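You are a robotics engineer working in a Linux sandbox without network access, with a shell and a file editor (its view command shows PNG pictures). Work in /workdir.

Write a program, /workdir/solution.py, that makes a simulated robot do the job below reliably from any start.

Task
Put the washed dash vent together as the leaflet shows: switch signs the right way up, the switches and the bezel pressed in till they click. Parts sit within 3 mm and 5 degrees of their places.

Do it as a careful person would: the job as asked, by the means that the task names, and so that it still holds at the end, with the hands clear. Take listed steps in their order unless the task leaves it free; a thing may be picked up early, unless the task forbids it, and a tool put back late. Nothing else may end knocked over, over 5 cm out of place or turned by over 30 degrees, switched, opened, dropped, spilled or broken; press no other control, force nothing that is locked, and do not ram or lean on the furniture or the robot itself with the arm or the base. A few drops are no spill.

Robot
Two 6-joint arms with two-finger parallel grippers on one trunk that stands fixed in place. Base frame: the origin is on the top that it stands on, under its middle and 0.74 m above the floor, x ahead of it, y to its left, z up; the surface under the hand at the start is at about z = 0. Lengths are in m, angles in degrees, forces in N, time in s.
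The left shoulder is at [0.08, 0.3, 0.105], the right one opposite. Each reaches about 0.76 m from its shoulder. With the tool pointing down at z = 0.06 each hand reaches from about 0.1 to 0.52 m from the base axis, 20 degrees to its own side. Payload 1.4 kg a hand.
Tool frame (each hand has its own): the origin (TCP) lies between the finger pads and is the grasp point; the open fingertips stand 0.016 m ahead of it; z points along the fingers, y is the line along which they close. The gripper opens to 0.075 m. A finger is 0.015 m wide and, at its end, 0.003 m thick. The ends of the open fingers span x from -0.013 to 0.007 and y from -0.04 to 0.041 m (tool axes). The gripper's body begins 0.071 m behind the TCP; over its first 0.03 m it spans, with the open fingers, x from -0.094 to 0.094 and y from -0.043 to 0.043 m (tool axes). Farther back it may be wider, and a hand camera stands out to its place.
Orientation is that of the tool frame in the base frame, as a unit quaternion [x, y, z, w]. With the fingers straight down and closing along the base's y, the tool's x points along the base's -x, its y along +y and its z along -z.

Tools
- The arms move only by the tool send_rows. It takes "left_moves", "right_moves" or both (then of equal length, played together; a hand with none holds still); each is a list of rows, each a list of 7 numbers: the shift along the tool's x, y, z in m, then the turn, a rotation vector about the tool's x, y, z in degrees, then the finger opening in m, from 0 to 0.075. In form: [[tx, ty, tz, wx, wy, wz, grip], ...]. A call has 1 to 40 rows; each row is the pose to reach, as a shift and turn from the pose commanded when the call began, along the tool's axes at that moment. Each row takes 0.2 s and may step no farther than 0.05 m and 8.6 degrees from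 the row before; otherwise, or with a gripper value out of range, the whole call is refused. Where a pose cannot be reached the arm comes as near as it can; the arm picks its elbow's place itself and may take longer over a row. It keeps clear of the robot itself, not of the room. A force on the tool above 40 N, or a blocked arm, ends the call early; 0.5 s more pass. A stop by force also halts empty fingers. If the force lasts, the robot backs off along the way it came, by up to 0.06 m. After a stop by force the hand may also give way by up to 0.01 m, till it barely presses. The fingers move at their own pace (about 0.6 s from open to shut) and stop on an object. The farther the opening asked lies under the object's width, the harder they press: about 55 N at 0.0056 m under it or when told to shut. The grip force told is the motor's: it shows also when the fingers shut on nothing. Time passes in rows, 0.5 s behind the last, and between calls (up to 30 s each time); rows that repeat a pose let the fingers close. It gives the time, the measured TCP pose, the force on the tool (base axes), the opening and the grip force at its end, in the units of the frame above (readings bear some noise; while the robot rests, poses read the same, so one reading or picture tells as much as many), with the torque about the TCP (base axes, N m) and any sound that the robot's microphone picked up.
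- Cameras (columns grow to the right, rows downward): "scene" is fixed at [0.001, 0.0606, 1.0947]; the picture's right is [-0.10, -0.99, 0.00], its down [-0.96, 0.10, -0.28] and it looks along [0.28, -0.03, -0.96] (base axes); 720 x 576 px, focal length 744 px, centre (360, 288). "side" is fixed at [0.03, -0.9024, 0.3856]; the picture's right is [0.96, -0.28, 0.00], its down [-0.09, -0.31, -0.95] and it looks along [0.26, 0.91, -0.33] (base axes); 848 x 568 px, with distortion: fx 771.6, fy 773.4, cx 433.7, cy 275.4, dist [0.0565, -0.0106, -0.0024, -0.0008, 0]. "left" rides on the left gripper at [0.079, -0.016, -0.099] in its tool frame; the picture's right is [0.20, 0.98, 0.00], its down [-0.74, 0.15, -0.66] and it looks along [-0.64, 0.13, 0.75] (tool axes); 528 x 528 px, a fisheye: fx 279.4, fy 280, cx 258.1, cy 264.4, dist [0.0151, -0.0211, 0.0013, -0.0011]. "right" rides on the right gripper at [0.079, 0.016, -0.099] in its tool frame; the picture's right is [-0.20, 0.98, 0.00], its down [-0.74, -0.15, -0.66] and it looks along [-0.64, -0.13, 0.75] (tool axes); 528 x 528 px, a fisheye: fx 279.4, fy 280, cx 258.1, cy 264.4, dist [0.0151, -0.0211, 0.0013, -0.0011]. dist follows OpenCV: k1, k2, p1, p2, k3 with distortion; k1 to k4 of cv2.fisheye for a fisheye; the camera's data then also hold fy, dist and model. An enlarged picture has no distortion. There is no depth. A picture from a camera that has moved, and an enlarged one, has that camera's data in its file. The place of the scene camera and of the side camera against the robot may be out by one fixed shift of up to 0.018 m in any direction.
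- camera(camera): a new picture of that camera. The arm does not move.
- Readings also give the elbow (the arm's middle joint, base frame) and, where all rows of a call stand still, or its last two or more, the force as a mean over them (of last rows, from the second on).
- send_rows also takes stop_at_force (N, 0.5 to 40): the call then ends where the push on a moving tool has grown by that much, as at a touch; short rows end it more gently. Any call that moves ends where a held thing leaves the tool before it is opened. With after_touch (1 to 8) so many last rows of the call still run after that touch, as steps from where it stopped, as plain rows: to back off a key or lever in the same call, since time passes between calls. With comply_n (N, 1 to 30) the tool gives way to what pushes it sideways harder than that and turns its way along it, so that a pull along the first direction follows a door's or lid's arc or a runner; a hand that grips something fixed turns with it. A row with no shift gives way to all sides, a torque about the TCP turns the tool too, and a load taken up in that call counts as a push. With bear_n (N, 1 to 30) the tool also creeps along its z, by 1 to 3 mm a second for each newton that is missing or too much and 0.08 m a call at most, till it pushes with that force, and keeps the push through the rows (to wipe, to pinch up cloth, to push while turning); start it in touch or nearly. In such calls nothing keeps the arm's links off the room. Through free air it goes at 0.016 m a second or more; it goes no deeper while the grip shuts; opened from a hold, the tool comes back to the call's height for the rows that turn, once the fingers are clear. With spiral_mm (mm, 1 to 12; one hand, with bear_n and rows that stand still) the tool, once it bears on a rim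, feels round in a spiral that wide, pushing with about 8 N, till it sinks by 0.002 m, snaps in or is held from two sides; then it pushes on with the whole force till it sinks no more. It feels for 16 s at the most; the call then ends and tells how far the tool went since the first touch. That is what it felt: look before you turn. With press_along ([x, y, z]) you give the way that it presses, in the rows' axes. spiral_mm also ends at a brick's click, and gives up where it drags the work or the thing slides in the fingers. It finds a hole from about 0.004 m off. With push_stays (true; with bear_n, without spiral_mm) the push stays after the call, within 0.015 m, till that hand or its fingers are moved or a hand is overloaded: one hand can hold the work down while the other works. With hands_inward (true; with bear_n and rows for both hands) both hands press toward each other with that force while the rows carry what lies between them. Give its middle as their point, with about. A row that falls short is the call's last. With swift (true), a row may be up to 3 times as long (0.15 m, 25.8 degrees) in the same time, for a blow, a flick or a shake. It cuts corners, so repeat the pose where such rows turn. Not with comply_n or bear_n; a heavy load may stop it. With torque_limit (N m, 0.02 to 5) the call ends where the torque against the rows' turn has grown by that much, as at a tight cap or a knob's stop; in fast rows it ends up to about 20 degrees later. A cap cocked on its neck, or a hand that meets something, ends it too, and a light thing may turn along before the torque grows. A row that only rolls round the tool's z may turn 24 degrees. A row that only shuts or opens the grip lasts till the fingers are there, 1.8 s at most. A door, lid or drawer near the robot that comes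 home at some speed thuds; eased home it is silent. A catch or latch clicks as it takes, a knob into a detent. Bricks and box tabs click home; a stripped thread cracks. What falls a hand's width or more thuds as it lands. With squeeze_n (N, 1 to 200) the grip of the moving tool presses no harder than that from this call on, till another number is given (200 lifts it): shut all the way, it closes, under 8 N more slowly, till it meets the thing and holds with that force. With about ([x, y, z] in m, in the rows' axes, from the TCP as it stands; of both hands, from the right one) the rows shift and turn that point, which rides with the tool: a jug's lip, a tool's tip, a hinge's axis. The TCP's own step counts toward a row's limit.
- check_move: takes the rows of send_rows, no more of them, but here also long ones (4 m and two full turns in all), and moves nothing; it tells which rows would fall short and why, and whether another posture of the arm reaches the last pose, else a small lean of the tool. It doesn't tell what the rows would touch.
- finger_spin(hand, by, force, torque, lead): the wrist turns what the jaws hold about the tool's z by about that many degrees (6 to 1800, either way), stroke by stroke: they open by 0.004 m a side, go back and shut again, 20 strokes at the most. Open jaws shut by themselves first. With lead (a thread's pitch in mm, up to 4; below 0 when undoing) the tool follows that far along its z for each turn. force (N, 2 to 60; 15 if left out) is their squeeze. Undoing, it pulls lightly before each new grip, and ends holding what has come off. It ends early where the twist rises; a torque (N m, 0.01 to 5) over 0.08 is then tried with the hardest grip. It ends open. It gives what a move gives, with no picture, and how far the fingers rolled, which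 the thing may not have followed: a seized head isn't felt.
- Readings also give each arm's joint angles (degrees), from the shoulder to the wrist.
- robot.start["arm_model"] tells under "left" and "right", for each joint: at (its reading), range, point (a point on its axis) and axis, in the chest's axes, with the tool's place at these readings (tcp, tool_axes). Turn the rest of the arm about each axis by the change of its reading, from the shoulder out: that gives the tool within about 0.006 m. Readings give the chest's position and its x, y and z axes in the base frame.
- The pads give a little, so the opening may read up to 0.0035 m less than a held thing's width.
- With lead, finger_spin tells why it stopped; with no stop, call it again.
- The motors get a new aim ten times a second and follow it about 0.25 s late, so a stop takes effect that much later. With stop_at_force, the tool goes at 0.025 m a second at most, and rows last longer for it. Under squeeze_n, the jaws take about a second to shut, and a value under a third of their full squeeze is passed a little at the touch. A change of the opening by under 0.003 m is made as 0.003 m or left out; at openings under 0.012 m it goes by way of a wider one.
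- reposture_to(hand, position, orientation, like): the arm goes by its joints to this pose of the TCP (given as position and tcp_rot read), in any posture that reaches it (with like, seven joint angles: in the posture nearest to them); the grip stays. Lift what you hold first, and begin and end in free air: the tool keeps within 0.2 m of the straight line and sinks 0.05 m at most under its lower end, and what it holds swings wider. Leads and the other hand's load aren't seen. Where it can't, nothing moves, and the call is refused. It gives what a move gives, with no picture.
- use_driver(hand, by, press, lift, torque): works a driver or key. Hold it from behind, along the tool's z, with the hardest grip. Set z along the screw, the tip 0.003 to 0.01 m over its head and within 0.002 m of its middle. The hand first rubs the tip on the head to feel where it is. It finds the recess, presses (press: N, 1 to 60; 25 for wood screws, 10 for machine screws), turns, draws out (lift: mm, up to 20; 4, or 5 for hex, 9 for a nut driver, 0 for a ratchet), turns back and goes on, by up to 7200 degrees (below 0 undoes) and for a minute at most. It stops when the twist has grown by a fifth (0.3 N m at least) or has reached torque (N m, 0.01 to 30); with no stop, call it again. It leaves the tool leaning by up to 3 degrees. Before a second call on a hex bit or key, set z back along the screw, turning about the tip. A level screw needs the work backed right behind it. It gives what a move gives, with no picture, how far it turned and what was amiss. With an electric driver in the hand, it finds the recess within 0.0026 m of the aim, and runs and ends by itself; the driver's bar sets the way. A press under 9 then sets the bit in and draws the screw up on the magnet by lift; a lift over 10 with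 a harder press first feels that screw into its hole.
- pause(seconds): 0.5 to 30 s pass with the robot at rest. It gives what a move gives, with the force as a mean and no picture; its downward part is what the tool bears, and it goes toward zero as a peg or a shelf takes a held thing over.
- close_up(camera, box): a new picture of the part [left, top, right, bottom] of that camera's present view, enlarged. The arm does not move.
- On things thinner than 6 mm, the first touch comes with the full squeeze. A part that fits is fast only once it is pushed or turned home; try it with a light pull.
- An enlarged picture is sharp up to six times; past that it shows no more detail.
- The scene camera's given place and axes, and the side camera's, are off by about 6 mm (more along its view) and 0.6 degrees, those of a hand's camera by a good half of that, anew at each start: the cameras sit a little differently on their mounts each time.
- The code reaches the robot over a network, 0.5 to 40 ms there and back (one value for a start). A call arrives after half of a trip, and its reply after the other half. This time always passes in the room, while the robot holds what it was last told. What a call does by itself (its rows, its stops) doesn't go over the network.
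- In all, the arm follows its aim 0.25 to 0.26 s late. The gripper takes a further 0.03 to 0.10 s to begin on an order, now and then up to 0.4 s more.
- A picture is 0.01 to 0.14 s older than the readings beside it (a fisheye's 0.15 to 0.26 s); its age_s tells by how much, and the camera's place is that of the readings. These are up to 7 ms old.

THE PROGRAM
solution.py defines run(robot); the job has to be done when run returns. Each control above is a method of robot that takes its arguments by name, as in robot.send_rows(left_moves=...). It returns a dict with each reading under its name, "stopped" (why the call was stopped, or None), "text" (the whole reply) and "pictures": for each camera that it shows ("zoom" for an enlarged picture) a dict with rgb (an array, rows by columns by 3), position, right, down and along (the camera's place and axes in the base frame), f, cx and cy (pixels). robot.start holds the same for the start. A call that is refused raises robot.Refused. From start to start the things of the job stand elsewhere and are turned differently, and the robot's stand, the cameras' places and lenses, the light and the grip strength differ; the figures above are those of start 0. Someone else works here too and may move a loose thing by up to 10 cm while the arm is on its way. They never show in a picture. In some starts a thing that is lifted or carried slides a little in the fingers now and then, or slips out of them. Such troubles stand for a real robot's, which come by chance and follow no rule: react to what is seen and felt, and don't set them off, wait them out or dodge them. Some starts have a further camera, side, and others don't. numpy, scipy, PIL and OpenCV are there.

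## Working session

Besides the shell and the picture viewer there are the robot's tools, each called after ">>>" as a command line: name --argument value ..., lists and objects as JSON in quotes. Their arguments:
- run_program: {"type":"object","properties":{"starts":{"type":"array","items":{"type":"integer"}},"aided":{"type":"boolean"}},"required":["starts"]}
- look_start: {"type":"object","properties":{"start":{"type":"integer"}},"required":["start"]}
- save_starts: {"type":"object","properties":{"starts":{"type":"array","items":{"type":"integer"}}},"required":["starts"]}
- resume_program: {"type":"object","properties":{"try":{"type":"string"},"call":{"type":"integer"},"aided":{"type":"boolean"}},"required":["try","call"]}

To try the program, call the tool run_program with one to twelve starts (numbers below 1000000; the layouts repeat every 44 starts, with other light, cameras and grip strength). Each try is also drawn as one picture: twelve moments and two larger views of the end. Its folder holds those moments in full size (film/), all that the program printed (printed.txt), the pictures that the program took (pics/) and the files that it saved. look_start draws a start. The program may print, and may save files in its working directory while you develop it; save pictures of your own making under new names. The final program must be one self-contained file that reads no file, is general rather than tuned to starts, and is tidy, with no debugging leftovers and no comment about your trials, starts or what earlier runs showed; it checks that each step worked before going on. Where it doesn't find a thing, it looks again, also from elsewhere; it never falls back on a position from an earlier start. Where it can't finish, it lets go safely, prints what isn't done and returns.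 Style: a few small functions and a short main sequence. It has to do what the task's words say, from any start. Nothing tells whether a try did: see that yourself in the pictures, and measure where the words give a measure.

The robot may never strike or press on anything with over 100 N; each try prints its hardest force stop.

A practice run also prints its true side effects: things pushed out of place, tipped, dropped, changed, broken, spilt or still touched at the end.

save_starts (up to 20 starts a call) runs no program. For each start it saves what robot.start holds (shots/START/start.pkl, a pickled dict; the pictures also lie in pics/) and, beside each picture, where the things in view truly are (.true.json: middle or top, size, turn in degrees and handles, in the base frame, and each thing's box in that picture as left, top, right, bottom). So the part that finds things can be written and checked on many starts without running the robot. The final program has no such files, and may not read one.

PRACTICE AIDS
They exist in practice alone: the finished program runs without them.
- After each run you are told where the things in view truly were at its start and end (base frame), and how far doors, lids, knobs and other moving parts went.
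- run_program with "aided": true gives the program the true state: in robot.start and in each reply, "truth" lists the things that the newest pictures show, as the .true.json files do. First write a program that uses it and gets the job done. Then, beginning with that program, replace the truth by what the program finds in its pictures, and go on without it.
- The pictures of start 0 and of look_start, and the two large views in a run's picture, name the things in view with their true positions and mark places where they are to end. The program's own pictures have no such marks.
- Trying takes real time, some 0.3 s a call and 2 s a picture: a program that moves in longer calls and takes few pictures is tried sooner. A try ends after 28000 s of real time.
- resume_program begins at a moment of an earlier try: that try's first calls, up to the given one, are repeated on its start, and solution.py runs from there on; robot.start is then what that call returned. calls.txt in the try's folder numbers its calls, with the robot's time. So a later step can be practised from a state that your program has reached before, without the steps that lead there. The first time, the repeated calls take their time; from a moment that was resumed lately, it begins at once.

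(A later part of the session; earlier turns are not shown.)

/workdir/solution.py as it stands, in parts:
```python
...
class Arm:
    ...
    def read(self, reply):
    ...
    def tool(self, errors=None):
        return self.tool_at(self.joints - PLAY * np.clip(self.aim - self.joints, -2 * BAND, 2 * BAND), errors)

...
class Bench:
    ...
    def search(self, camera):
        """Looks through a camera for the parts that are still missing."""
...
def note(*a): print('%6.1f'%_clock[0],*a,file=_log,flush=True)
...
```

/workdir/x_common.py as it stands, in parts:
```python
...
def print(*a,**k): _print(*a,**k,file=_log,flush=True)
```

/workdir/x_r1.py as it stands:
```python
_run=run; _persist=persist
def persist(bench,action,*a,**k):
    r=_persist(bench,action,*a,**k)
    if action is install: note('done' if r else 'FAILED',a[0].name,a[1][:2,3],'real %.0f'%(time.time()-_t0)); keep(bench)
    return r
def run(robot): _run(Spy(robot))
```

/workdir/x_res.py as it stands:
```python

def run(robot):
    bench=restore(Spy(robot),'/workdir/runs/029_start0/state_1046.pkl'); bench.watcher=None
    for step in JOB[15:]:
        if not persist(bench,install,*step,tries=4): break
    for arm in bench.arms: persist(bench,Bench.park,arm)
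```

```bash
cd /workdir && cat src/j_bench.py src/k_seeing.py
```

```text
# ---------------------------------------------------------------- the bench

LOOKOUTS = [(-90, 90), (110, 90), (0, 380), (250, 300), (-170, 200), (0, 0)]     # where each hand looks, on its own side


def viewpoints(slant, distances=(200, 240, 280), rolls=(0,)):
    """Poses of a tool whose camera looks at the origin, from that many degrees off the upright."""
    return [turn(y=180 - slant) @ shift(z=-distance) @ turn(z=roll) @ turn(y=aside) @ shift(-79, 0, 99)
            for distance in distances for roll in rolls for aside in (22, 10, 0)]


STEEP, SHALLOW, FROM_AFAR = viewpoints(30), viewpoints(45), viewpoints(55, (280, 340, 400), range(0, 360, 45))
BROADSIDE = yaws((45, 135, 70, 90, 110, 250, 270, 290, 225, 315))


class Bench:
    """The robot, and what it knows of the things on the table."""

    def __init__(self, robot):
        self.scene, self.arms = SceneCamera(robot), [Arm(robot, side) for side in ("left", "right")]
        self.base, self.leaflet = self.scene.base(), self.scene.leaflet()
        self.fixed = [(SURROUNDS, np.eye(4)), (TRUNK, self.base), (LEAFLET_STAND, self.leaflet)]
        self.parts, self.missed, self.stale = [], [], True
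        self.watcher = None     # the arm whose camera looks at a vane in the other hand
        self.latest = self.arms[0], PARKED      # the arm that was last sent somewhere, and its posture there
        for arm in self.arms:
            arm.base = self.base

    def other(self, arm):
        return self.arms[arm is self.arms[0]]

    def holder(self, part):
        return next((arm for arm in self.arms if arm.load is part), None)

    def lying(self, without=None):
        """The parts that no hand holds."""
        return [part for part in self.parts if part is not without and not self.holder(part)]

    def loose(self, kind):
        return [part for part in self.parts if part.kind is kind and not part.seated]

    def forget(self, part):
        self.parts.remove(part)
        self.missed.append(part)
        self.stale = True

    def ground(self, without=None):
        return Ground(self.fixed + [(part.shape, part.frame) for part in self.lying(without)])

    def go(self, arm, joints):
        if arm.chain.room(joints) < 1:
            raise Setback(f"the {arm.side} arm can't reach there")
        arm.travel(route(arm, self.other(arm), self.ground(), joints))

    def park(self, arm):
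        if np.abs(arm.joints - PARKED).max() > 5:
            self.go(arm, PARKED)

    def visit(self, arm, tool):
        """Takes a hand to a pose, with an empty other arm out of its way, and finds where it truly is."""
        if not self.other(arm).load:
            self.park(self.other(arm))
        self.latest = arm, arm.solve(tool)
        self.go(*self.latest)
        if arm.mounted < 0.7 and not arm.load:
            arm.find_mount()
        self.locate(arm)

    def approach(self, arms, tools, opening, depth=0):
        """Takes an empty hand to the easiest of these poses that is clear, and from which it could go that deep."""
        ground, costs = self.ground(), []
        free = ground.clearance(place(tools, np.vstack(hand_points(opening))), 40) > 30
        for arm in arms:
            joints, other = arm.solve(tools), self.other(arm)
            clear = (arm_clear(arm, ground, joints) > 0) & (not other.load or apart(arm.balls(joints), other.balls(other.joints)) > 30)
            cost = strain(arm, joints) + strain(arm, arm.solve(shift(z=-depth) @ tools)) + 5 * tools[:, 2, 2] + tools[:, 2, 3] / 100
            costs.append(np.where(free & clear, cost + norm(joints - arm.joints, axis=1) / 80, np.inf))
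        if np.isinf(np.min(costs)):
            raise Setback("no hand gets there")
        side, way = np.unravel_index(np.argmin(costs), np.shape(costs))
        arms[side].grip = opening
        self.visit(arms[side], tools[way])
        return arms[side], tools[way]

    def overlook(self, arms, frame, sides=EVERY_WAY, views=STEEP + SHALLOW):
        """Takes a hand to where its camera has a good view of a place, from one of these sides; gives its arm."""
        return self.approach(arms, (frame @ sides[:, None] @ views).reshape(-1, 4, 4), 40)[0]

    def hiding(self, arm, without=None):
        """The things that may hide something from a hand's camera, with their poses in its frame."""
        near = [part for part in self.lying(without) if norm(part.frame[:2, 3] - arm.tool()[:2, 3]) < 160 or part.on_housing()]
        held = [(arm.load.shape, inv(arm.hold["pose"] @ arm.mount))] if arm.load not in (None, without) else []
        other = self.other(arm)
        return [(part.shape, inv(arm.eye()) @ part.frame) for part in near] + held + [
            (hand_shape(round(other.opening)), inv(arm.eye()) @ other.tool())]

    def locate(self, arm):
        """Corrects an arm's errors from where its camera sees the housing and the racks."""
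        picture, expected, hiding = arm.look(), inv(arm.eye()), self.hiding(arm)
        doubt = 4 * arm.doubt_at(np.eye(4)) + spread(1, 1, 1, 0.05, 0.05, 0.05)
        fit = search_edges(picture, FIXTURES, [expected], 12, doubt, hiding, 2, 2)
        if fit.support < 0.72 and len(picture.edges_of(FIXTURES, expected, hiding)[0]) > 300:
            guesses = [turn(*turned) @ expected for turned in itertools.product((-4, 0, 4), (-4, 0, 4), range(-9, 10, 3))]
            wider = search_edges(picture, FIXTURES, guesses, 30, spread(30, 30, 20, 6, 6, 6), hiding, 2, 8)
            note("  locate wider %.2f %.2f" % (fit.support, wider.support))
            if wider.support > max(fit.support + 0.1, 0.7):
                fit, arm.doubt = wider, arm.doubt + FIRST_DOUBT / 4
        before = arm.tool()
        if fit.support > 0.62 and fit.least > 0.4 and fit.count > 60:
            arm.learn(fit)
        note("  locate", arm.side, "%.2f %.2f" % (fit.support, fit.least), fit.count, gap(before, arm.tool()))

    def register(self, arm, picture):
        """Corrects an arm's errors from a close picture of the housing."""
        doubt = 4 * arm.doubt_at(np.eye(4)) + spread(0.5, 0.5, 0.5, 0.05, 0.05, 0.05)
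        fit = fit_edges(picture, HOUSING, inv(arm.eye()), doubt, self.hiding(arm), (12, 6, 3, 2))
        before = arm.tool()
        if fit.support > 0.6 and fit.count > 40:
            arm.learn(fit)
        note("  register %.2f" % fit.support, fit.count, gap(before, arm.tool()))

    def trust(self, camera, part):
        """Lowers a find's score where it can't lie, where none was found before, or where a close look should show it better."""
        sunk = Ground(self.fixed).clearance(place(part.frame, part.shape.points)[:, None], 0) < -14
        if sunk.mean() > 0.2 or (camera is not self.scene and part.score < 0.5):
            part.score = 0
        elif camera is self.scene:
            part.score *= 0.6 ** sum(other.kind is part.kind and norm(other.middle() - part.middle()) < 10 for other in self.missed)
        return part

    def search(self, camera):
        """Looks through a camera for the parts that are still missing."""
        bodies = [box(100, 294, (0, TOP)), box(50, 336, (0, 27)), place(self.leaflet @ LEANING, LEAFLET.corners)]
        bodies += [place(self.base, solid.corners) for solid in TRUNK.solids[1:]]
        bodies += [middle + box(*[1.4 * size] * 3) for arm in self.arms if arm is not camera
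                   for middle, size in zip(arm.balls(arm.joints), BALLS)]
        overview = Overview(camera, bodies)
        for kind, count in KINDS.items():
            if missing := count - sum(part.kind is kind for part in self.parts):
                self.parts += overview.find(kind, missing, self.lying(), functools.partial(self.trust, camera))
        note("survey", [(part.kind.name[:4], *part.frame[:3, 3].round().astype(int).tolist(), round(float(part.score), 2)) for part in self.lying() if not part.seated])

    def survey(self, kind):
        """Finds the loose parts anew. If none of this kind shows, the hands go and look."""
        for arm in self.arms:
            self.park(arm)
        self.parts, self.stale = [part for part in self.parts if part.seated], False
        self.search(self.scene)
        for (x, y), arm in itertools.product(LOOKOUTS, self.arms):
            if self.loose(kind):
                return
            with contextlib.suppress(Setback):
                self.search(self.overlook([arm], shift(x, arm.sign * y, 40)))
        raise Setback(f"no {kind.name} is to be seen")

# ---------------------------------------------------------------- looking closely

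class Glance:
    """An enlarged picture of a hand's camera, in which a part is sought up to that many mm from where it was."""

    def __init__(self, bench, arm, part, margin):
        self.picture, self.kind = arm.look(around(part.corners(), margin + 5)), part.kind
        if part.on_housing():
            bench.register(arm, self.picture)
        self.back, self.seated = inv(arm.eye()), [other for other in bench.parts if other.seated]
        self.hiding = bench.hiding(arm, part) + [(HOUSING if part.on_housing() else FIXTURES, self.back)]
        self.scale = self.picture.focal[0] / norm(place(self.back, part.middle()))

    def seek(self, guesses, reach, doubt, tries=4):
        """The best fit within reach mm of the guessed poses, with its pose in the work frame."""
        fit = search_edges(self.picture, self.kind.shape, self.back @ guesses, reach * self.scale, doubt, self.hiding,
                           tries=tries, possible=self.possible)
        fit = right_way_round(self.picture, self.kind, fit, self.hiding)
        fit.frame = inv(self.back) @ fit.frame
        return fit

    def possible(self, fit):
        """Whether the part would be clear of the housing and of the other parts there."""
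        part = Part(self.kind, inv(self.back) @ fit.frame)
        return not (HOUSING.solids[0].pierced(place(part.frame, part.shape.points)) or any(part.holds(other.middle()) for other in self.seated))


def right_way_round(picture, kind, fit, hiding=()):
    """A fit, or a turn of it that has the same outline and suits the sign better."""
    fits = [fit_edges(picture, kind.shape, fit.frame @ guise, spread(*[1] * 6), hiding, (4, 2)) for guise in kind.guises]
    len(fits) > 1 and note("  guises %.2f |" % fit.score, " ".join("%.2f" % one.score for one in fits))
    return best(fits) if best(fits).score > max(fits[0].score, fit.score, 0.5) + 0.05 else fit


def sight(bench, arm, part, off):
    """Finds a part again with a hand's camera. It may lie that many mm from where it was seen."""
    glance, axes = Glance(bench, arm, part, off), pose(axes=part.frame[:3, :3])
    holder = bench.holder(part)
    raised, play = holder or part.on_housing(), 0.7 if part.at_home() else off
    doubt = told_in(axes, spread(play, play, *((off, 5, 5) if raised else (0.6, 2.5, 2.5)), play)) + 4 * arm.doubt_at(part.frame)
    fit = glance.seek(part.frame @ inv(axes) @ yaws(np.array((0, -0.6, 0.6)) * play) @ axes, off, doubt)
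    if off > 5 and not raised and (fit.support < 0.65 or fit.score < 0.7 and not part.at_home() or not part.sighted):
        anyhow = glance.seek(lying_at(part.kind, part.middle()), part.kind.leeway - 4, spread(5, 5, 5, 8, 8, 8), tries=14)
        note("  sight any %.2f %.2f" % (anyhow.support, anyhow.least), "first %.2f %.2f" % (fit.support, fit.least))
        fit = anyhow if anyhow.score > fit.score + (0.12 if part.sighted else 0.02) else fit
    note("  sight", part.kind.name, "%.2f %.2f" % (fit.support, fit.least), fit.count, np.r_[(fit.frame - part.frame)[:3, 3], gap(part.frame, fit.frame)[3:]], vs(part, fit.frame))
    snap("sight", glance.picture, [(part.shape, glance.back @ fit.frame)], glance.hiding, back=glance.back, guess=part.frame, off=off, kind=part.kind.name)
    if fit.score < 0.35 or fit.least < 0.25 and not part.sighted:
        if not raised:
            bench.forget(part)
        raise Setback(f"the {part.kind.name} is not where it was")
    turned = part.sighted and not part.is_near(fit.frame, np.inf, 25)
    part.move(fit.frame)
    part.sighted = True
    if turned:
        if holder:
            holder.hold["pose"], holder.play = inv(part.frame) @ holder.tool(), 3
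        raise Setback(f"the {part.kind.name} doesn't lie as it did")


def check_hold(arm, picture=None, hiding=(), widely=True):
    """Finds how a part lies in the fingers: as it did, unless it has plainly slid."""
    kind, back, play = arm.load.kind, inv(arm.mount), arm.play
    in_tool, pinched = inv(arm.hold["pose"]), shift(z=-PINCH) @ inv(arm.hold["pose"])
    picture = picture or arm.look(around(place(arm.tool() @ in_tool, kind.shape.corners), 12))
    scale = picture.focal[0] / norm((back @ in_tool)[:3, 3])
    doubt = told_in(pinched, spread(play, 0.4, play, 1.2, 1.7 * play, 0.8))
    fit = search_edges(picture, kind.shape, [back @ in_tool], play * scale, doubt, hiding, 3 if play > 1 else 1, 2)
    if fit.score < 0.7 and widely:
        guesses = [back @ shift(z=PINCH) @ turn(y=slid) @ turn(x=lean) @ pinched for slid in range(-42, 43, 6) for lean in (0, 11, -11)]
        slid = search_edges(picture, kind.shape, guesses, 18 * scale, told_in(pinched, spread(6, 0.7, 6, 4, 5, 1.5)), hiding, tries=10)
        note("  hold wider %.2f %.2f" % (slid.support, slid.least), slid.count, "first %.2f %.2f" % (fit.support, fit.least))
        fit = slid if slid.score > max(fit.score + 0.15, 0.62) and slid.support > fit.support + 0.08 else fit
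    fit = right_way_round(picture, kind, fit, hiding)
    found = kind.twin(arm.mount @ fit.frame, in_tool)
    note("  hold %.2f %.2f" % (fit.support, fit.least), fit.count, gap(np.eye(4), shift(z=-PINCH) @ found @ inv(pinched)), "op %.1f" % arm.opening, vs(arm.load, arm.eye() @ fit.frame))
    snap("hold", picture, [(kind.shape, fit.frame)], hiding, mount=arm.mount, taken=inv(in_tool), eye=arm.eye(), kind=kind.name)
    if fit.score > 0.45:
        arm.hold["pose"], arm.play = inv(found), 0.4 if fit.score > 0.65 else play
        if norm(gap(in_tool, found)[3:]) > 25:
            raise Setback(f"the {kind.name} doesn't lie in the fingers as it should")


def check_across(bench, arm):
    """Has the watcher find how a vane has slid and tipped in the fingers, whose own camera sees it only edge-on."""
    part, pinch, pinched = arm.load, arm.tool() @ shift(z=PINCH), shift(z=-PINCH) @ inv(arm.hold["pose"])
    part.frame = pinch @ pinched
    glance = Glance(bench, bench.watcher, part, 30)
    guesses = np.array([pinch @ turn(y=slid) @ pinched for slid in range(-24, 25, 4)])
    fit = glance.seek(guesses, 8, told_in(pinched, spread(4, 0.6, 4, 1.5, 4, 0.8)), tries=6)
    slid = gap(pinch, fit.frame @ inv(pinched)) * (1, 0, 1, 0, 1, 0)
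    note("  across %.2f %.2f" % (fit.support, fit.least), fit.count, gap(pinch, fit.frame @ inv(pinched)), vs(part, fit.frame))
    snap("across", glance.picture, [(part.shape, glance.back @ fit.frame)], glance.hiding, back=glance.back, pinch=pinch, pinched=pinched, kind=part.kind.name)
    if fit.score > 0.55:
        arm.hold["pose"] = inv(shift(z=PINCH) @ twist(slid) @ pinched)


def aim_at(bench, arm, goal):
    """Looks at the held part and the housing together; tells how far the part is from a pose."""
    corners = place(np.array([goal, arm.tool() @ inv(arm.hold["pose"])]), arm.load.shape.corners).reshape(-1, 3)
    picture = arm.look(around(np.vstack([corners, goal[:3, 3] + box(70, 70, 0)]), 8))
    bench.register(arm, picture)
    check_hold(arm, picture, [(HOUSING, inv(arm.eye()))], widely=not bench.watcher)
    if bench.watcher:
        check_across(bench, arm)
    note("  aim off", gap(goal, arm.tool() @ inv(arm.hold["pose"])))
    return gap(goal, arm.tool() @ inv(arm.hold["pose"]))


def caught_at(kind, seat):
    """Poses in which a part may be caught on its way into its seat."""
    return np.array([shift(z=up) @ seat @ turn(x=roll) @ turn(y=pitch) for up in np.arange(2, kind.travel + 12, 8)
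                     for roll in (0, 12, -12, 28, -28) for pitch in (0, 6, -6, 14, -14, 24, -24)])


def inspect(bench, part, seat):
    """Looks at a part on the housing, from several sides if need be, and tells whether it is in its seat."""
    for needed in (0.7, 0.6, 0.6, 0.5):
        arm = bench.overlook(bench.arms, pose(part.frame[:3, 3], seat[:3, :3]), BROADSIDE[2:-2], STEEP)
        glance = Glance(bench, arm, part, 25)
        fit = glance.seek(seat[None], 0.5, spread(0.7, 0.5, 0.7, 3, 1, 0.7) + arm.doubt_at(seat), tries=1)
        note("  inspect", part.kind.name, "seat %.2f %.2f" % (fit.support, fit.least), fit.count, gap(seat, fit.frame), vs(part, seat))
        snap("inspect", glance.picture, [(part.shape, glance.back @ fit.frame)], glance.hiding, back=glance.back, seat=seat, kind=part.kind.name)
        if fit.support < 0.6:
            astray = best(glance.seek(guesses, 15, spread(4, 4, 4, 10, 6, 6), tries=25)
                          for guesses in (caught_at(part.kind, seat), lying_at(part.kind, part.middle())))
            note("  astray %.2f %.2f" % (astray.support, astray.least), astray.count, gap(seat, astray.frame), vs(part, astray.frame))
            snap("astray", glance.picture, [(part.shape, glance.back @ astray.frame)], glance.hiding)
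            fit = astray if astray.score > max(fit.support + 0.1, needed) else fit
        if fit.support > 0.52:
            part.move(fit.frame)
            return part.is_near(seat, 3.5, 10)
        arm.shunned.append(arm.joints)
    bench.forget(part)
    raise Setback(f"the {part.kind.name} is not to be seen on the housing")
```

```bash
cd /workdir && cat src/l_skills.py src/m_main.py; cat t22.py t51.py lib.py
```

```text
# ---------------------------------------------------------------- taking and putting

def stance(bench, arm, part, frame, grip, skews=SQUARE):
    """The tool's pose for a part at a pose, how high above that the way is free, and the skew that it takes."""
    ground = bench.ground(part)
    options = [(*stances(arm, ground, part.shape, frame[None], np.array([grip]), *skew), skew) for skew in skews]
    costs, tools, lifts, skew = min(options, key=lambda option: option[0][0])
    if np.isinf(costs[0]):
        raise Setback(f"the {arm.side} hand has no room at the {part.kind.name}")
    return tools[0], lifts[0], skew


def holds(arm, grip):
    return max(grip["width"] - 4, 1.2) < arm.opening < grip["width"] + 2.5


def close_on(arm, part, grip):
    """Shuts the fingers on a part. It comes into line between them or jams askew, in which case it can't be seated so."""
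    arm.set_grip(0)
    note("  closed %.1f of %.1f" % (arm.opening, grip["width"]))
    if not holds(arm, grip):
        arm.set_grip(grip["width"] + 2 * SLACK)
        part.sighted = False
        raise Setback(f"the {arm.side} hand missed the {part.kind.name}")
    pinch = grip["pose"] @ shift(z=PINCH)
    off = gap(pinch, inv(part.frame) @ arm.tool() @ shift(z=PINCH))
    askew = norm(off[[3, 5]]) > 7 and arm.opening > grip["width"] - 0.45
    arm.load, arm.hold, arm.play = part, grip.copy(), 1.5
    arm.hold["pose"] = pinch @ twist(off * (1, 0, 1, askew, 1, askew)) @ shift(z=-PINCH)
    arm.hold["seats"] &= not askew
    askew and note("  askew", off)


def let_go(arm, frame, slack=SLACK):
    """Opens the fingers on a part that is to come to rest at a pose."""
    arm.load.frame, arm.load = frame, None
    arm.set_grip(arm.hold["width"] + 2 * slack)


def rise(arm, height):
    start = arm.tool()
    arm.glide(shift(z=min(height, 18)) @ start)
    if height > 20:
        arm.glide(shift(z=height) @ start, 20)


def back_off(arm):
    arm.glide(arm.tool() @ shift(z=-20))
    arm.glide(arm.tool() @ shift(z=-70), 15)


def pick(bench, arm, part, grip):
    arm.grip = grip["width"] + 2 * SLACK
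    tool, lift, skew = stance(bench, arm, part, part.frame, grip, SKEWED)
    note("pick", part.kind.name, arm.side, part.frame[:3, 3], "width", grip["width"], "tool z", tool[:3, 2] * 10, skew)
    bench.visit(arm, shift(z=lift) @ tool)
    sight(bench, arm, part, 12)
    tool, lift, _ = stance(bench, arm, part, part.frame, grip, [skew])
    above = part.corners()[:, 2].max() + 8 - place(tool, (0, 0, 16))[2]
    arm.reach(shift(z=min(above, lift)) @ tool, 12)
    sight(bench, arm, part, 4)
    tool, lift, _ = stance(bench, arm, part, part.frame, grip, [skew])
    arm.reach(tool)
    if norm(gap(tool, arm.tool())[:3]) > 6:
        raise Setback(f"the {arm.side} hand doesn't get to the {part.kind.name}")
    if grip["floor"] and (floor := bench.ground(part).clearance(place(arm.tool(), hand_points(round(arm.opening))[0]), 1)) < 11:
        arm.glide(shift(z=-floor - 2.5) @ arm.tool())
    close_on(arm, part, grip)
    rise(arm, lift)
    check_hold(arm)


def bring(bench, arm, frame):
    """Takes the held part to where it is free above a pose, and tells how high that is."""
    lift = stance(bench, arm, arm.load, frame, arm.hold)[1]
    bench.visit(arm, shift(z=lift) @ frame @ arm.hold["pose"])
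    return lift


def put_down(bench, arm, frame):
    note("put down", arm.load.kind.name, frame[:3, 3])
    lift = bring(bench, arm, frame)
    check_hold(arm)
    tool = stance(bench, arm, arm.load, frame, arm.hold)[0]
    arm.reach(shift(z=12) @ tool, 12)
    arm.glide(shift(z=-2.5) @ tool, 4)
    let_go(arm, frame)
    rise(arm, lift)


def set_aside(bench, arm):
    """Puts the held part on the table in whichever way is easiest."""
    part, ground = arm.load, bench.ground()
    frames = table_poses(bench.arms, ground, part.kind, (part.kind.rests[:, None] @ EITHER_WAY).reshape(-1, 4, 4))
    costs = efforts(bench.arms, ground, part.shape, frames, np.array([arm.hold]))[bench.arms.index(arm), :, 0]
    put_down(bench, arm, frames[costs.argmin()])
    part.sighted = False


def hand_over(bench, giver, frame, grip):
    note("hand over", giver.load.kind.name, "from", giver.side)
    part, taker = giver.load, bench.other(giver)
    bench.visit(giver, frame @ giver.hold["pose"])
    check_hold(giver)
    part.frame, taker.grip = giver.tool() @ inv(giver.hold["pose"]), grip["width"] + 2 * SLACK
    bench.go(taker, taker.solve(part.frame @ grip["pose"] @ shift(z=-90)))
    bench.locate(taker)
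    for off, behind in ((16, 25), (4, 0)):
        sight(bench, taker, part, off)
        taker.reach(part.frame @ grip["pose"] @ shift(z=-behind), 10 if behind else 6)
    close_on(taker, part, grip)
    let_go(giver, part.frame)
    back_off(giver)
    bench.park(giver)
    check_hold(taker)


# ---------------------------------------------------------------- seating

def hover(bench, arm, goal, height):
    """Holds a part still at that height over a pose, and looks how it is placed."""
    arm.reach(shift(z=height) @ goal @ arm.hold["pose"], 12)
    arm.settle(shift(z=height) @ goal @ arm.hold["pose"])
    aim_at(bench, arm, goal)


def lower(bench, arm, goal, beyond):
    """Lowers a part to a pose, aiming that far beyond it, and tells how far off it has come to rest."""
    arm.glide(shift(z=-beyond) @ goal @ arm.hold["pose"], 3.5)
    return aim_at(bench, arm, goal)


def drop_in(bench, arm, seat, mouth):
    """Sets a vane's tabs on their slots, lets it go and nudges it to both sides, so that it drops."""
    for along in (0, 0, 1.5, -1.5, 3, -3):
        hover(bench, arm, mouth @ shift(x=along), 20)
        off = lower(bench, arm, mouth @ shift(x=along), 2)
        if 2 < off[2] < 7:
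            off = lower(bench, arm, mouth @ shift(x=along), 5)
        if off[2] < 2 and abs(off[0]) < 1.3 and abs(off[1]) < 3.5 and norm(off[3:]) < 6:
            break
    else:
        raise Setback(f"the {arm.load.kind.name} doesn't go in")
    let_go(arm, seat, 3)
    start = shift(z=-3) @ arm.tool()
    for side in (1, -1, 0):
        arm.glide(start @ shift(y=side * 7), 2)
    arm.set_grip(arm.hold["width"] + 2 * SLACK)


def feel_in(bench, arm, seat, mouth):
    """Sets a part on the mouth of its place, feels round till it sinks in, and lets it go in its seat."""
    for _ in range(3):
        hover(bench, arm, mouth, 8)
        height = lower(bench, arm, mouth, 7)[2]
        if height > -3:
            if not arm.send([arm.aim] * 3, bear_n=6, spiral_mm=3, press_along=(-arm.tool()[2, :3]).tolist()):
                arm.send([arm.solve(shift(z=-15) @ arm.tool())], stop_at_force=1)
            height = aim_at(bench, arm, mouth)[2]
        if height < -1.5 and lower(bench, arm, seat, 2)[2] < max(5, arm.load.kind.travel / 2):
            return let_go(arm, seat, 4)
    raise Setback(f"the {arm.load.kind.name} doesn't go in")


def fit_in(bench, arm, seat, twin):
    """Puts the held part in its seat; twin is the pose at the seat's mouth in which its grip was planned."""
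    kind, mouth = arm.load.kind, shift(z=arm.load.kind.travel) @ seat
    arm.hold["pose"] = inv(mouth) @ twin @ arm.hold["pose"]
    note("seat", kind.name, arm.side, mouth[:3, 3], "tool z", (mouth @ arm.hold["pose"])[:3, 2] * 10)
    for one in bench.arms:
        one.clicked = False
    bring(bench, arm, mouth)
    bench.watcher = None
    if kind.name.endswith("vane"):
        with contextlib.suppress(Setback):
            bench.watcher = bench.overlook([bench.other(arm)], mouth, BROADSIDE, FROM_AFAR)
        note("  watcher", bench.watcher and (bench.watcher.eye()[:3, 3], bench.watcher.joints))
    aim_at(bench, arm, mouth)
    (drop_in if kind.name.endswith("vane") else feel_in)(bench, arm, seat, mouth)
    rise(arm, 35)


def press(arm):
    """Presses straight down, harder and harder, till it clicks or the force is high; then eases off."""
    start = arm.aim
    for aim in arm.chain.solve(pose(np.outer(np.arange(8, 121, 8), (0, 0, -1))) @ arm.chain.forward(start)):
        if arm.chain.room(aim) < 0.5 or arm.send([aim] * 3) or arm.clicked or arm.force[2] > 37:
            break
        note("   press", arm.force, place(arm.tool(), (0, 0, 16)))
    note("  pressed", arm.clicked, arm.force, place(arm.tool(), (0, 0, 16)))
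    arm.send(arm.spaced([arm.aim, start, start], 20))


def come_down(bench, spot, opening, depth):
    """Brings the fingertips of a hand that could go that much deeper to 5 mm over a place; gives the arm and its pose there."""
    tools = np.array([shift(z=45) @ spot @ way @ turn(y=180 + tilt) @ shift(z=-16) for way in EITHER_WAY for tilt in (0, 12, -12)])
    arm, tool = bench.approach(bench.arms, tools, opening, 45 + depth)
    arm.reach(shift(z=-30) @ tool, 12)
    bench.register(arm, arm.look(spot[:3, 3] + box(110, 110, 0)))
    arm.reach(shift(z=-40) @ tool)
    return arm, shift(z=-45) @ tool


def straighten(bench, seat):
    """Squeezes the knob of a slider that leans in its slots."""
    arm, tool = come_down(bench, shift(z=0.5) @ seat, 22, 0)
    arm.settle(tool)
    note("  straighten", gap(tool, arm.tool()))
    for opening in (0, 22):
        arm.set_grip(opening)
    rise(arm, 30)


def press_home(bench, kind, seat):
    """Presses a part with the fingertips until it clicks; a next try is made in another posture."""
    arm, tool = come_down(bench, seat, kind.push, 90)
    arm.glide(tool)
    press(arm)
    rise(arm, 30)
    arm.shunned.append(bench.latest[1])

# ---------------------------------------------------------------- the job

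SLIDERS = [(SLIDER, shift(0, y, 72.5) @ ACROSS) for y in (67, -67)]     # they tip easily, so they are looked at again
JOB = [*((SHORT, shift(0, y, 42.8)) for y in (86, 48, -48, -86)),
       *SLIDERS,
       *((LONG, shift(x, y, 72.5) @ ACROSS) for y in (67, -67) for x in (23, -23)),
       *((THUMBWHEEL, shift(0, y, 62)) for y in (131, -131)),
       (HAZARD_SWITCH, shift(27, 0, 81)), (DEMISTER_SWITCH, shift(0, 0, 81)), (LOCK_SWITCH, shift(-27, 0, 81)),
       *SLIDERS, (FRONT, shift(z=75.5)), *SLIDERS]


def calibrate(bench, arm):
    """Finds a hand's camera on its hand, and the arm's errors over the housing."""
    for x, y in ((0, 160), (-20, 0)):
        bench.overlook([arm], shift(x, arm.sign * y, TOP + 20))


def next_step(bench, part, seat):
    ground, grips = bench.ground(part), part.kind.grips
    if holder := bench.holder(part):
        grips = np.append(grips, holder.hold)
        starts = np.full((2, len(grips)), np.inf)
        starts[bench.arms.index(holder), -1] = 0
    else:
        starts = efforts(bench.arms, ground, part.shape, part.frame[None], grips, SKEWED)[:, 0]
    return plan(bench.arms, ground, part, grips, starts, shift(z=part.kind.travel) @ seat @ part.kind.twins)


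def advance(bench, part, seat):
    """Takes a part one step nearer to its seat."""
    if not (part.sighted or part.on_housing() or bench.holder(part)):
        sight(bench, bench.overlook(bench.arms, shift(*part.middle())), part, 12)
    step = next_step(bench, part, seat)
    if step.arm.load is not part:
        pick(bench, step.arm, part, step.grip)
    elif step.action == "table":
        put_down(bench, step.arm, step.frame)
    elif step.action == "hand":
        hand_over(bench, step.arm, step.frame, step.next_grip)
    else:
        fit_in(bench, step.arm, seat, step.frame)


def choose(bench, kind, seat):
    """The part to go on with: one that is in this seat or under way, else the least tried of its kind."""
    for part in bench.parts:
        if part.kind is kind and (part.is_near(seat, 1, 1) if part.seated else bench.holder(part) or part.on_housing()):
            return part
    for part in bench.loose(kind):
        if part.tries >= 4:
            bench.forget(part)
    if bench.stale or not bench.loose(kind):
        bench.survey(kind)
    return min(bench.loose(kind), key=lambda part: (part.tries, -part.score))


def install(bench, kind, seat):
    """Sees to it that a part of this kind sits upright in this seat and, if it is one that clicks, has clicked."""
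    part = choose(bench, kind, seat)
    part.seated, part.tries = False, part.tries + 1
    if part.tries % 4 == 0 and bench.holder(part):
        set_aside(bench, bench.holder(part))
    for _ in range(8):
        if bench.holder(part) or not part.on_housing() or not inspect(bench, part, seat):
            advance(bench, part, seat)
        elif kind is SLIDER and not part.is_near(seat, 3.5, 3):
            straighten(bench, seat)
        elif kind.push is not None and not any(arm.clicked for arm in bench.arms):
            press_home(bench, kind, seat)
        else:
            part.frame, part.seated = seat, True
            return
    raise Setback(f"the {kind.name} doesn't get to its place")


def withdraw(bench, arm):
    """Takes a hand clear of what it was at, and finds out whether it still holds its part."""
    arm.send([arm.aim])
    if (part := arm.load) and not holds(arm, arm.hold):
        let_go(arm, arm.tool() @ inv(arm.hold["pose"]))
        if not part.on_housing():
            bench.forget(part)
    if not arm.load and bench.other(arm).load and norm((arm.tool() - bench.other(arm).tool())[:3, 3]) < 100:
        back_off(arm)
    if (room := bench.ground().clearance(place(arm.tool(), bulk(arm)), MARGIN)) < MARGIN:
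        rise(arm, min(MARGIN + 10 - room, 60))


def persist(bench, action, *arguments, tries=4):
    """Does something, and after each setback again in another posture; tells whether it got done."""
    for arm in bench.arms:
        arm.shunned.clear()
    for _ in range(tries):
        try:
            action(bench, *arguments)
            return True
        except Exception as trouble:
            note("SETBACK", repr(trouble), [(one.name, one.lineno) for one in traceback.extract_tb(trouble.__traceback__)[-4:]])
            print("setback:", trouble)
        arm, posture = bench.latest
        arm.shunned.append(posture)
        for arm in bench.arms:
                withdraw(bench, arm)
    return False


def run(robot):
    bench, steps = Bench(robot), list(JOB)
    for arm in bench.arms:
        persist(bench, calibrate, arm)
    while steps and persist(bench, install, *steps[0], tries=12):
        steps.pop(0)
    for arm in bench.arms:
        if arm.load:
            persist(bench, set_aside, arm)
        persist(bench, Bench.park, arm)
    missing = [kind.name for kind, count in KINDS.items() if sum(part.kind is kind and part.seated for part in bench.parts) < count]
    print("not done: " + ", ".join(missing) if missing else "the vent is put together")
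from lib import *
import lib
def true_parts(n):
    W=workframe(n); out=[]
    for t in truth(n):
        if 'centre' not in t or t['name'] not in NAMED: continue
        k=NAMED[t['name']]; c=place(inv(W),np.array(t['centre'])*1000); tilt=t['tilt']
        yaw=t['yaw']+(90 if 'switch' in k.name or k is FRONT or k is THUMBWHEEL else 0)
        if k is THUMBWHEEL: tilt=0 if c[2]>13 else 64
        T=turn(z=yaw)@turn(x=tilt if tilt<90 or k is not SLIDER else 83); cs=k.shape.corners; mid=(cs.max(0)+cs.min(0))/2
        F=shift(*c)@T@shift(*-mid); low=place(F,cs)[:,2].min()
        if low<1.5: F=shift(z=-low)@F
        out.append(Part(k,F))
    return out
def leaflet(n):
    f='shots/%d/leaf.pkl'%n
    if os.path.exists(f): return pickle.load(open(f,'rb'))
    p=Picture(Fake(n).start['pictures']['scene']); F=find_work(p).frame
    g=search_edges(p,LEAFLET,[F@shift(260,y,2)@turn(z=a)@turn(y=-60) for y in (-30,90) for a in range(-16,17,4)],60,spread(50,80,50,10,5,10),scale=2,tries=6)
    P=inv(F)@g.frame; P=shift(*P[:2,3])@turn(z=heading(P)); pickle.dump(P,open(f,'wb')); return P
def setup(n):
    r=Fake(n); arms=[Arm(r,s) for s in ('left','right')]; W=workframe(n)
    for a in arms: a.base=inv(W); a.joints=PARKED.copy(); a.aim=PARKED.copy()
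    return arms,true_parts(n),[(SURROUNDS,np.eye(4)),(TRUNK,inv(W)),(LEAFLET_STAND,leaflet(n))]
if __name__=='__main__':
  for n in map(int,sys.argv[1:]):
    arms,parts,fixed=setup(n); out='%2d '%n; t0=time.time(); left=list(parts)
    for k,seat in JOB:
            part=next((p for p in left if p.kind is k),None)
            if part is None: out+='?? '; continue
            left.remove(part)
            g=Ground(fixed+[(p.shape,p.frame) for p in parts if p is not part]); s=k.name[:2]+':'; holder=None
            if k in(SHORT,LONG): part.frame=seat; continue
            try:
                for it in range(6):
                    if holder is None: starts=efforts(arms,g,k.shape,part.frame[None],k.grips,SKEWED)[:,0]
                    st=plan(arms,g,part,k.grips,starts,shift(z=k.travel)@seat@k.twins)
                    if holder is None:
                        R=[stances(st.arm,g,k.shape,part.frame[None],np.array([st.grip]),*sk) for sk in SKEWED]; i=np.argmin([r[0][0] for r in R]); c,T,l=R[i]
                        s+='%s%.0f%s%s'%(st.arm.side[0].upper(),c[0],SKEWED[i] if i else '','TAB' if st.grip['floor'] and st.grip['width']==8 else '')
                        st.arm.grip=st.arm.opening=st.grip['width']+12
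                        q=st.arm.solve(shift(z=l[0])@T[0]); route(st.arm,arms[1-arms.index(st.arm)],Ground(fixed+[(p.shape,p.frame) for p in parts]),q)
                    if st.action=='seat': s+='>%.0f'%stances(st.arm,g,k.shape,st.frame[None],np.array([st.grip]))[0][0]; break
                    if st.action=='table': s+='t'; part.frame=st.frame; holder=None
                    else:
                        s+='h'; holder=1-arms.index(st.arm); starts=np.full((2,len(k.grips)),np.inf); starts[holder,[i for i,x in enumerate(k.grips) if x==st.next_grip][0]]=0
            except Setback as e: s+='!!'+str(e)[:12]+str(part.frame[:2,3].round())
            part.frame=seat; out+=s+' '
    print(out,'%.0fs'%(time.time()-t0),lib.asked[0],flush=True); lib.asked[0]=0
from t22 import *
def why(n,kind,near,skews=SQUARE,top=14):
    arms,parts,fixed=setup(n); part=min((p for p in parts if p.kind is kind),key=lambda p:norm(p.frame[:2,3]-near))
    g=Ground(fixed+[(p.shape,p.frame) for p in parts if p is not part and p.kind is not SHORT]); print('layout',n,kind.name,'base',place(inv(arms[0].base),part.middle()).round()); out=[]
    for a in arms:
        for gr in kind.grips:
          for sk in skews:
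            T=part.frame@gr['pose']
            if T[2,2]>-0.5 or abs(T[2,1])>0.5 or (gr['floor'] and sk!=(0,0)): continue
            T=levelled(T[None],*sk)[0][0]; tips,body=(place(T,p) for p in hand_points(round(gr['width']+12))); rise=max(0,-g.clearance(tips,2)); T[2,3]+=rise; j=a.solve(T)
            bad=dict(room=max(0,3-a.chain.room(j)),rise=max(0,rise-4.5),body=max(0,7-g.clearance(body,7)-rise),arm=max(0,-arm_clear(a,g,j)),self=20*a.meets_body([j]))
            c=stances(a,g,kind.shape,part.frame[None],np.array([gr]),*sk)
            out.append((sum(min(v,30) for v in bad.values()),'%s w%g at%s z%s x%s %s j%s %s cost %.0f lift %.0f'%(a.side[0],gr['width'],gr['pose'][:1,3].round(),T[:3,2].round(1),T[:3,0].round(1),sk,j.round(),{k:round(float(v)) for k,v in bad.items() if v},c[0][0],c[2][0])))
    for b,s in sorted(out)[:top]: print('  ',s.replace('  ',' '))
if __name__=='__main__':
    why(18,SLIDER,(4,181)); why(19,SLIDER,(-193,101)); why(0,THUMBWHEEL,(-145,-284),SKEWED,8); why(26,SLIDER,(-200,150),top=8)
import glob, json, os, pickle, sys, time
for _f in sorted(glob.glob('/workdir/src/*.py')):
    exec(compile(open(_f).read(), _f, 'exec'))
from mont import mont
np.set_printoptions(precision=2, suppress=True, linewidth=170)
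def loadpic(path):
    c=json.load(open(path.replace('.png','.json')))
    c['rgb']=cv2.imread(path)[:,:,::-1].copy(); return Picture(c)
def draw(pic, items, others=(), scale=1, gain=1.0, crop=None):
    im=cv2.resize(np.clip(pic.rgb[:,:,::-1]*float(gain),0,255).astype(np.uint8),None,fx=scale,fy=scale,interpolation=cv2.INTER_CUBIC)
    cols=[(0,255,0),(255,0,255),(0,255,255),(255,255,0),(0,0,255)]
    for k,(shape,frame) in enumerate(items):
        seen,px,n=pic.edges_of(shape,frame,others,most=3000)
        for u in (px+0.5)*scale-0.5:
            cv2.circle(im,(int(round(u[0]*16)),int(round(u[1]*16))),8,cols[k%5],-1,cv2.LINE_AA,4)
    if crop: im=im[int(crop[1]*scale):int(crop[3]*scale),int(crop[0]*scale):int(crop[2]*scale)]
    return im
def calib(make, par, free, views, spread=(30,30,30,5,5,5), rounds=3, verbose=True):
    """views: list of [picture, frame, others]; make(par)->Shape. Optimises poses and the free parameters."""
    from scipy.spatial import cKDTree
    par=dict(par)
    for rd in range(rounds):
        shape=make(par); shapes=[make({**par,k:par[k]+0.05}) for k in free]
        H=np.eye(len(free))*1e-2; b=np.zeros(len(free)); sup=[]
        for v in views:
            pic,frame,others=v
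            f=fit_edges(pic,shape,frame,np.diag(np.square(spread)*1.),others,(4,2,2)); v[1]=frame=f.frame; sup.append(f.support)
            seen,px,n=pic.edges_of(shape,frame,others,most=3000)
            off,st=pic.crossings(px,n,4); w0=(2.0 if rd<rounds-2 else 1.0)
            vo=st*np.exp(-.5*(off/w0)**2); be=np.arange(len(vo)),vo.argmax(1); w=vo[be]; e=off[be]
            P=shape.points[seen]
            Jp=np.array([((pic.project(place(frame@twist(0.01*s),P))-px)*n).sum(1) for s in np.eye(6)]).T/0.01
            Jg=[]
            for s2 in shapes:
                feat=lambda s,i=slice(None): np.c_[s.points[i],3*np.abs(s.along[i]),3*(s.one[i]+s.two[i])]
                _,j=cKDTree(feat(s2)).query(feat(shape,seen))
                d=s2.points[j]-P; d-=(d*s2.along[j]).sum(1)[:,None]*s2.along[j]
                d[norm(d,axis=1)>0.2]=0
                Jg.append(((pic.project(place(frame,P+d))-px)*n).sum(1)/0.05)
            Jg=np.array(Jg).T
            A=Jp.T@(Jp*w[:,None])+np.diag(1/np.square(spread)); B=Jp.T@(Jg*w[:,None])
            H+=Jg.T@(Jg*w[:,None])-B.T@np.linalg.solve(A,B); b+=Jg.T@(w*e)-B.T@np.linalg.solve(A,Jp.T@(w*e))
        d=np.linalg.solve(H,b)
        for k,x in zip(free,d): par[k]+=x
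    if verbose:
        print('support',np.round(sup,2)); print(', '.join('%s=%.2f(%.2f)'%(k,par[k],s) for k,s in zip(free,np.sqrt(np.diag(inv(H))))))
    return par
def plot(series, w=420, h=260, title=''):
    """series: list of (x,y) arrays"""
    im=np.full((h,w,3),255,np.uint8); X=np.concatenate([np.ravel(s[0]) for s in series]); Y=np.concatenate([np.ravel(s[1]) for s in series])
    x0,x1,y0,y1=X.min(),X.max()+1e-9,Y.min(),Y.max()+1e-9; cols=[(200,0,0),(0,0,220),(0,150,0),(150,0,150),(0,150,200),(100,100,100)]
    f=lambda x,y:(int(35+(x-x0)/(x1-x0)*(w-45)),int(h-20-(y-y0)/(y1-y0)*(h-40)))
    for t in np.linspace(0,1,5):
        cv2.line(im,f(x0,y0+t*(y1-y0)),f(x1,y0+t*(y1-y0)),(220,220,220)); cv2.putText(im,'%.2f'%(y0+t*(y1-y0)),(0,f(x0,y0+t*(y1-y0))[1]),0,0.33,(0,0,0))
        cv2.line(im,f(x0+t*(x1-x0),y0),f(x0+t*(x1-x0),y1),(220,220,220)); cv2.putText(im,'%.2f'%(x0+t*(x1-x0)),(f(x0+t*(x1-x0),y0)[0]-20,h-5),0,0.33,(0,0,0))
    for k,(x,y) in enumerate(series):
        p=[f(a,b) for a,b in zip(x,y)]; cv2.polylines(im,[np.array(p)],False,cols[k%6],1,cv2.LINE_AA)
        for u in p: cv2.circle(im,u,2,cols[k%6],-1)
    cv2.putText(im,title,(60,12),0,0.4,(0,0,0)); return im
def truth(n):
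    T={}
    for f in sorted(glob.glob(f'/workdir/shots/{n}/pics/*.true.json')):
        for t in json.load(open(f))['things']: T[(t['name'],tuple(t.get('centre',())))]=t
    return list(T.values())
def workframe(n):
    T=truth(n); sv=[t['centre'] for t in T if t['name']=='short vane']; lv=[t['centre'] for t in T if t['name']=='long vane']
    if sv: c=np.array(sv[0])*1000; y=c[1]+275; xs=[c[0]-d for d in (-30,2,34,66)]
    else: c=np.array(lv[0])*1000; y=c[1]-275; xs=[c[0]-d for d in (-20,12,76,140)]
    x=[x for x in xs if abs((x-20+25)%50-25)<1.5 and 200<x<330][0]
    return shift(x,y,0)
def rect(pic,F,a,b,res=0.2,gain=1.5,grid=10):
    """picture on the plane z=0 of frame F (in camera frame); a,b ranges along x,y"""
    A,B=np.meshgrid(np.arange(*a,res),np.arange(*b,res)); u=pic.project(place(F,np.dstack([A,B,0*A]))).astype(np.float32)
    im=np.clip(cv2.remap(pic.rgb[:,:,::-1].copy(),u[...,0],u[...,1],cv2.INTER_CUBIC)*gain,0,255).astype(np.uint8); o=im.copy()
    for t in range(-400,400,grid):
        k=int(round((t-a[0])/res))
        if 0<=k<im.shape[1]: o[:,k]=(0,0,255) if t==0 else (255,150,0); cv2.putText(im,str(t),(k-12,28),0,.35,(0,160,0))
        k=int(round((t-b[0])/res))
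        if 0<=k<im.shape[0]: o[k]=(0,0,255) if t==0 else (255,150,0); cv2.putText(im,str(t),(0,k),0,.35,(0,160,0))
    return cv2.addWeighted(im,0.7,o,0.3,0)
def find_work(pic):
    guesses=[inv(pic.pose)@shift(x,y,0) for x in (220,300) for y in range(-200,201,80)]
    return search_edges(pic,FIXTURES,guesses,0.065*pic.focal[0],spread(100,100,15,1,1,3),scale=2,tries=6)
def loose(n): return [t for t in truth(n) if 'centre' in t and t['name'] not in('short vane','long vane','vent bezel')]
def note(*a): pass
NAMED={'short vane':SHORT,'long vane':LONG,'slider vane':SLIDER,'vent thumbwheel':THUMBWHEEL,'hazard switch':HAZARD_SWITCH,'demister switch':DEMISTER_SWITCH,'lock switch':LOCK_SWITCH,'vent bezel':FRONT}
class Fake:
    def __init__(s,n): s.start=pickle.load(open(f'/workdir/shots/{n}/start.pkl','rb'))

def heading(frame): return np.degrees(np.arctan2(frame[1, 0], frame[0, 0]))
_self=pickle.load(open('/workdir/self.pkl','rb')); asked=[0]
def _meets(arm,postures):
    asked[0]+=1
    def seg(P,a,b):
        d=b-a; t=np.clip(((P-a)*d).sum(-1)/((d*d).sum(-1)+1e-9),0,1); return norm(P-a-t[...,None]*d,axis=-1)
    hand=_self[:28].reshape(7,4); q=_self[28:]; up=np.array([0,0,1.])
    for j in postures:
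        B=place(inv(arm.stand()),arm.balls(j)); P=np.vstack([place(inv(arm.stand())@arm.tool_at(j),hand[:,:3]),B[5:9]]); rad=np.r_[hand[:,3],q[9:13]]; own=np.array([q[0],300,0.]); oth=own*(1,-1,1)
        D=np.stack([seg(P,own,own+up*q[1])-q[2],seg(P,oth,oth+up*q[1])-q[2],seg(P,np.zeros(3),up*q[3])-q[4],seg(P,np.array([q[5],0,0]),np.array([q[6],0,1000]))-q[7],seg(P,B[0],B[3])-q[8]+np.r_[np.zeros(7),np.full(4,500)]],-1)-rad[:,None]
        if D.min()<3: return True
    return False
Arm.meets_body=_meets
```

```bash
cd /workdir && cat > final.py <<'EOF'
"""Builds the tidy solution.py from src, without the development lines."""
import glob,re,sys,ast
out=[]
for f in sorted(glob.glob('/workdir/src/*.py')):
    for l in open(f).read().rstrip('\n').split('\n'):
        if re.match(r'\s*(note|snap)\(',l) or ' and note(' in l or l.strip()=='before = arm.tool()' or l.rstrip().endswith('#dev'): continue
        out.append(l)
    out.append('')
txt='\n'.join(out)
assert not re.search(r'\b(note|snap|vs|keep)\(|traceback',txt), re.search(r'.*(\b(note|snap|vs|keep)\(|traceback).*',txt)
ast.parse(txt)
open(sys.argv[1] if len(sys.argv)>1 else '/workdir/solution.py','w').write(txt); print(len(txt.splitlines()),'lines')
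EOF
python3 final.py /tmp/f.py && python3 -m pyflakes /tmp/f.py 2>&1 | head; nproc; free -g | head -2; df -h /workdir | tail -1; cat sm.py; cat lg.sh; cat mkres.py
```

```text
1854 lines
python3.13: No module named pyflakes
2
               total        used        free      shared  buff/cache   available
Mem:               3           0           3           0           0           3
/dev/vda        252G   16G   67G  19% /
# sm.py RUN... : summary
import sys,glob,re,pickle,numpy as np
for pat in sys.argv[1:]:
  for d in sorted(glob.glob('runs/%s*'%pat),key=lambda s:(s[:8],int(s.split('start')[1]))):
    L=open(d+'/log.txt').read().splitlines(); steps=[]; last=0; aims=0
    for l in L:
        if ' aim off' in l: aims+=1
        m=re.match(r'\s*([\d.]+) (done|FAILED) (\w+)',l)
        if m: t=float(m[1]); steps.append('%s%s%d/%d'%(m[3][:2],'!' if m[2]=='FAILED' else '',t-last,aims)); last=t; aims=0
    real=[l for l in L if ' real ' in l]
    print(d[5:],' '.join(steps),real and real[-1].split()[-1],'nowatch',sum('watcher None' in l for l in L),'straighten',sum('straighten [' in l for l in L),'astray',sum(' astray ' in l for l in L))
    for l in L:
        if 'SETBACK' in l: print('     ',re.sub(r'\s+',' ',l.split('SETBACK')[0]),re.sub(r"Setback\(|; the commanded.*?\)'\)|\(|\)|'|, \d+",'',l.split('SETBACK')[1])[:170])
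#!/bin/bash
# lg.sh run_dir from to  : compact log
grep -v examine $1/log.txt | sed -e ':a;N;$!ba;s/\n *\[\(s[0-9]*\)_[a-z]*\]/ \1/g' | sed 's/  */ /g; s/\[ /[/g; s/\. / /g; s/ \]/]/g' | cut -c1-${W:-170} | awk -v a=${2:-0} -v b=${3:-99999} '{t=$1+0; if ($1 ~ /^[0-9.]+$/) last=t; if (last>=a && last<=b) print}'
# mkres.py RUN STATE first [last]: a build that goes on from a saved state with JOB[first:last]
import sys,subprocess
run,state,first=sys.argv[1:4]; last=sys.argv[4] if len(sys.argv)>4 else ''
open('x_res.py','w').write('''
def run(robot):
    bench=restore(Spy(robot),'/workdir/runs/%s/state_%s.pkl'); bench.watcher=None
    for step in JOB[%s:%s]:
        if not persist(bench,install,*step,tries=4): break
    for arm in bench.arms: persist(bench,Bench.park,arm)
'''%(run,state,first,last))
subprocess.run('python3 build.py x_dev.py x_r1.py x_res.py',shell=True)
```

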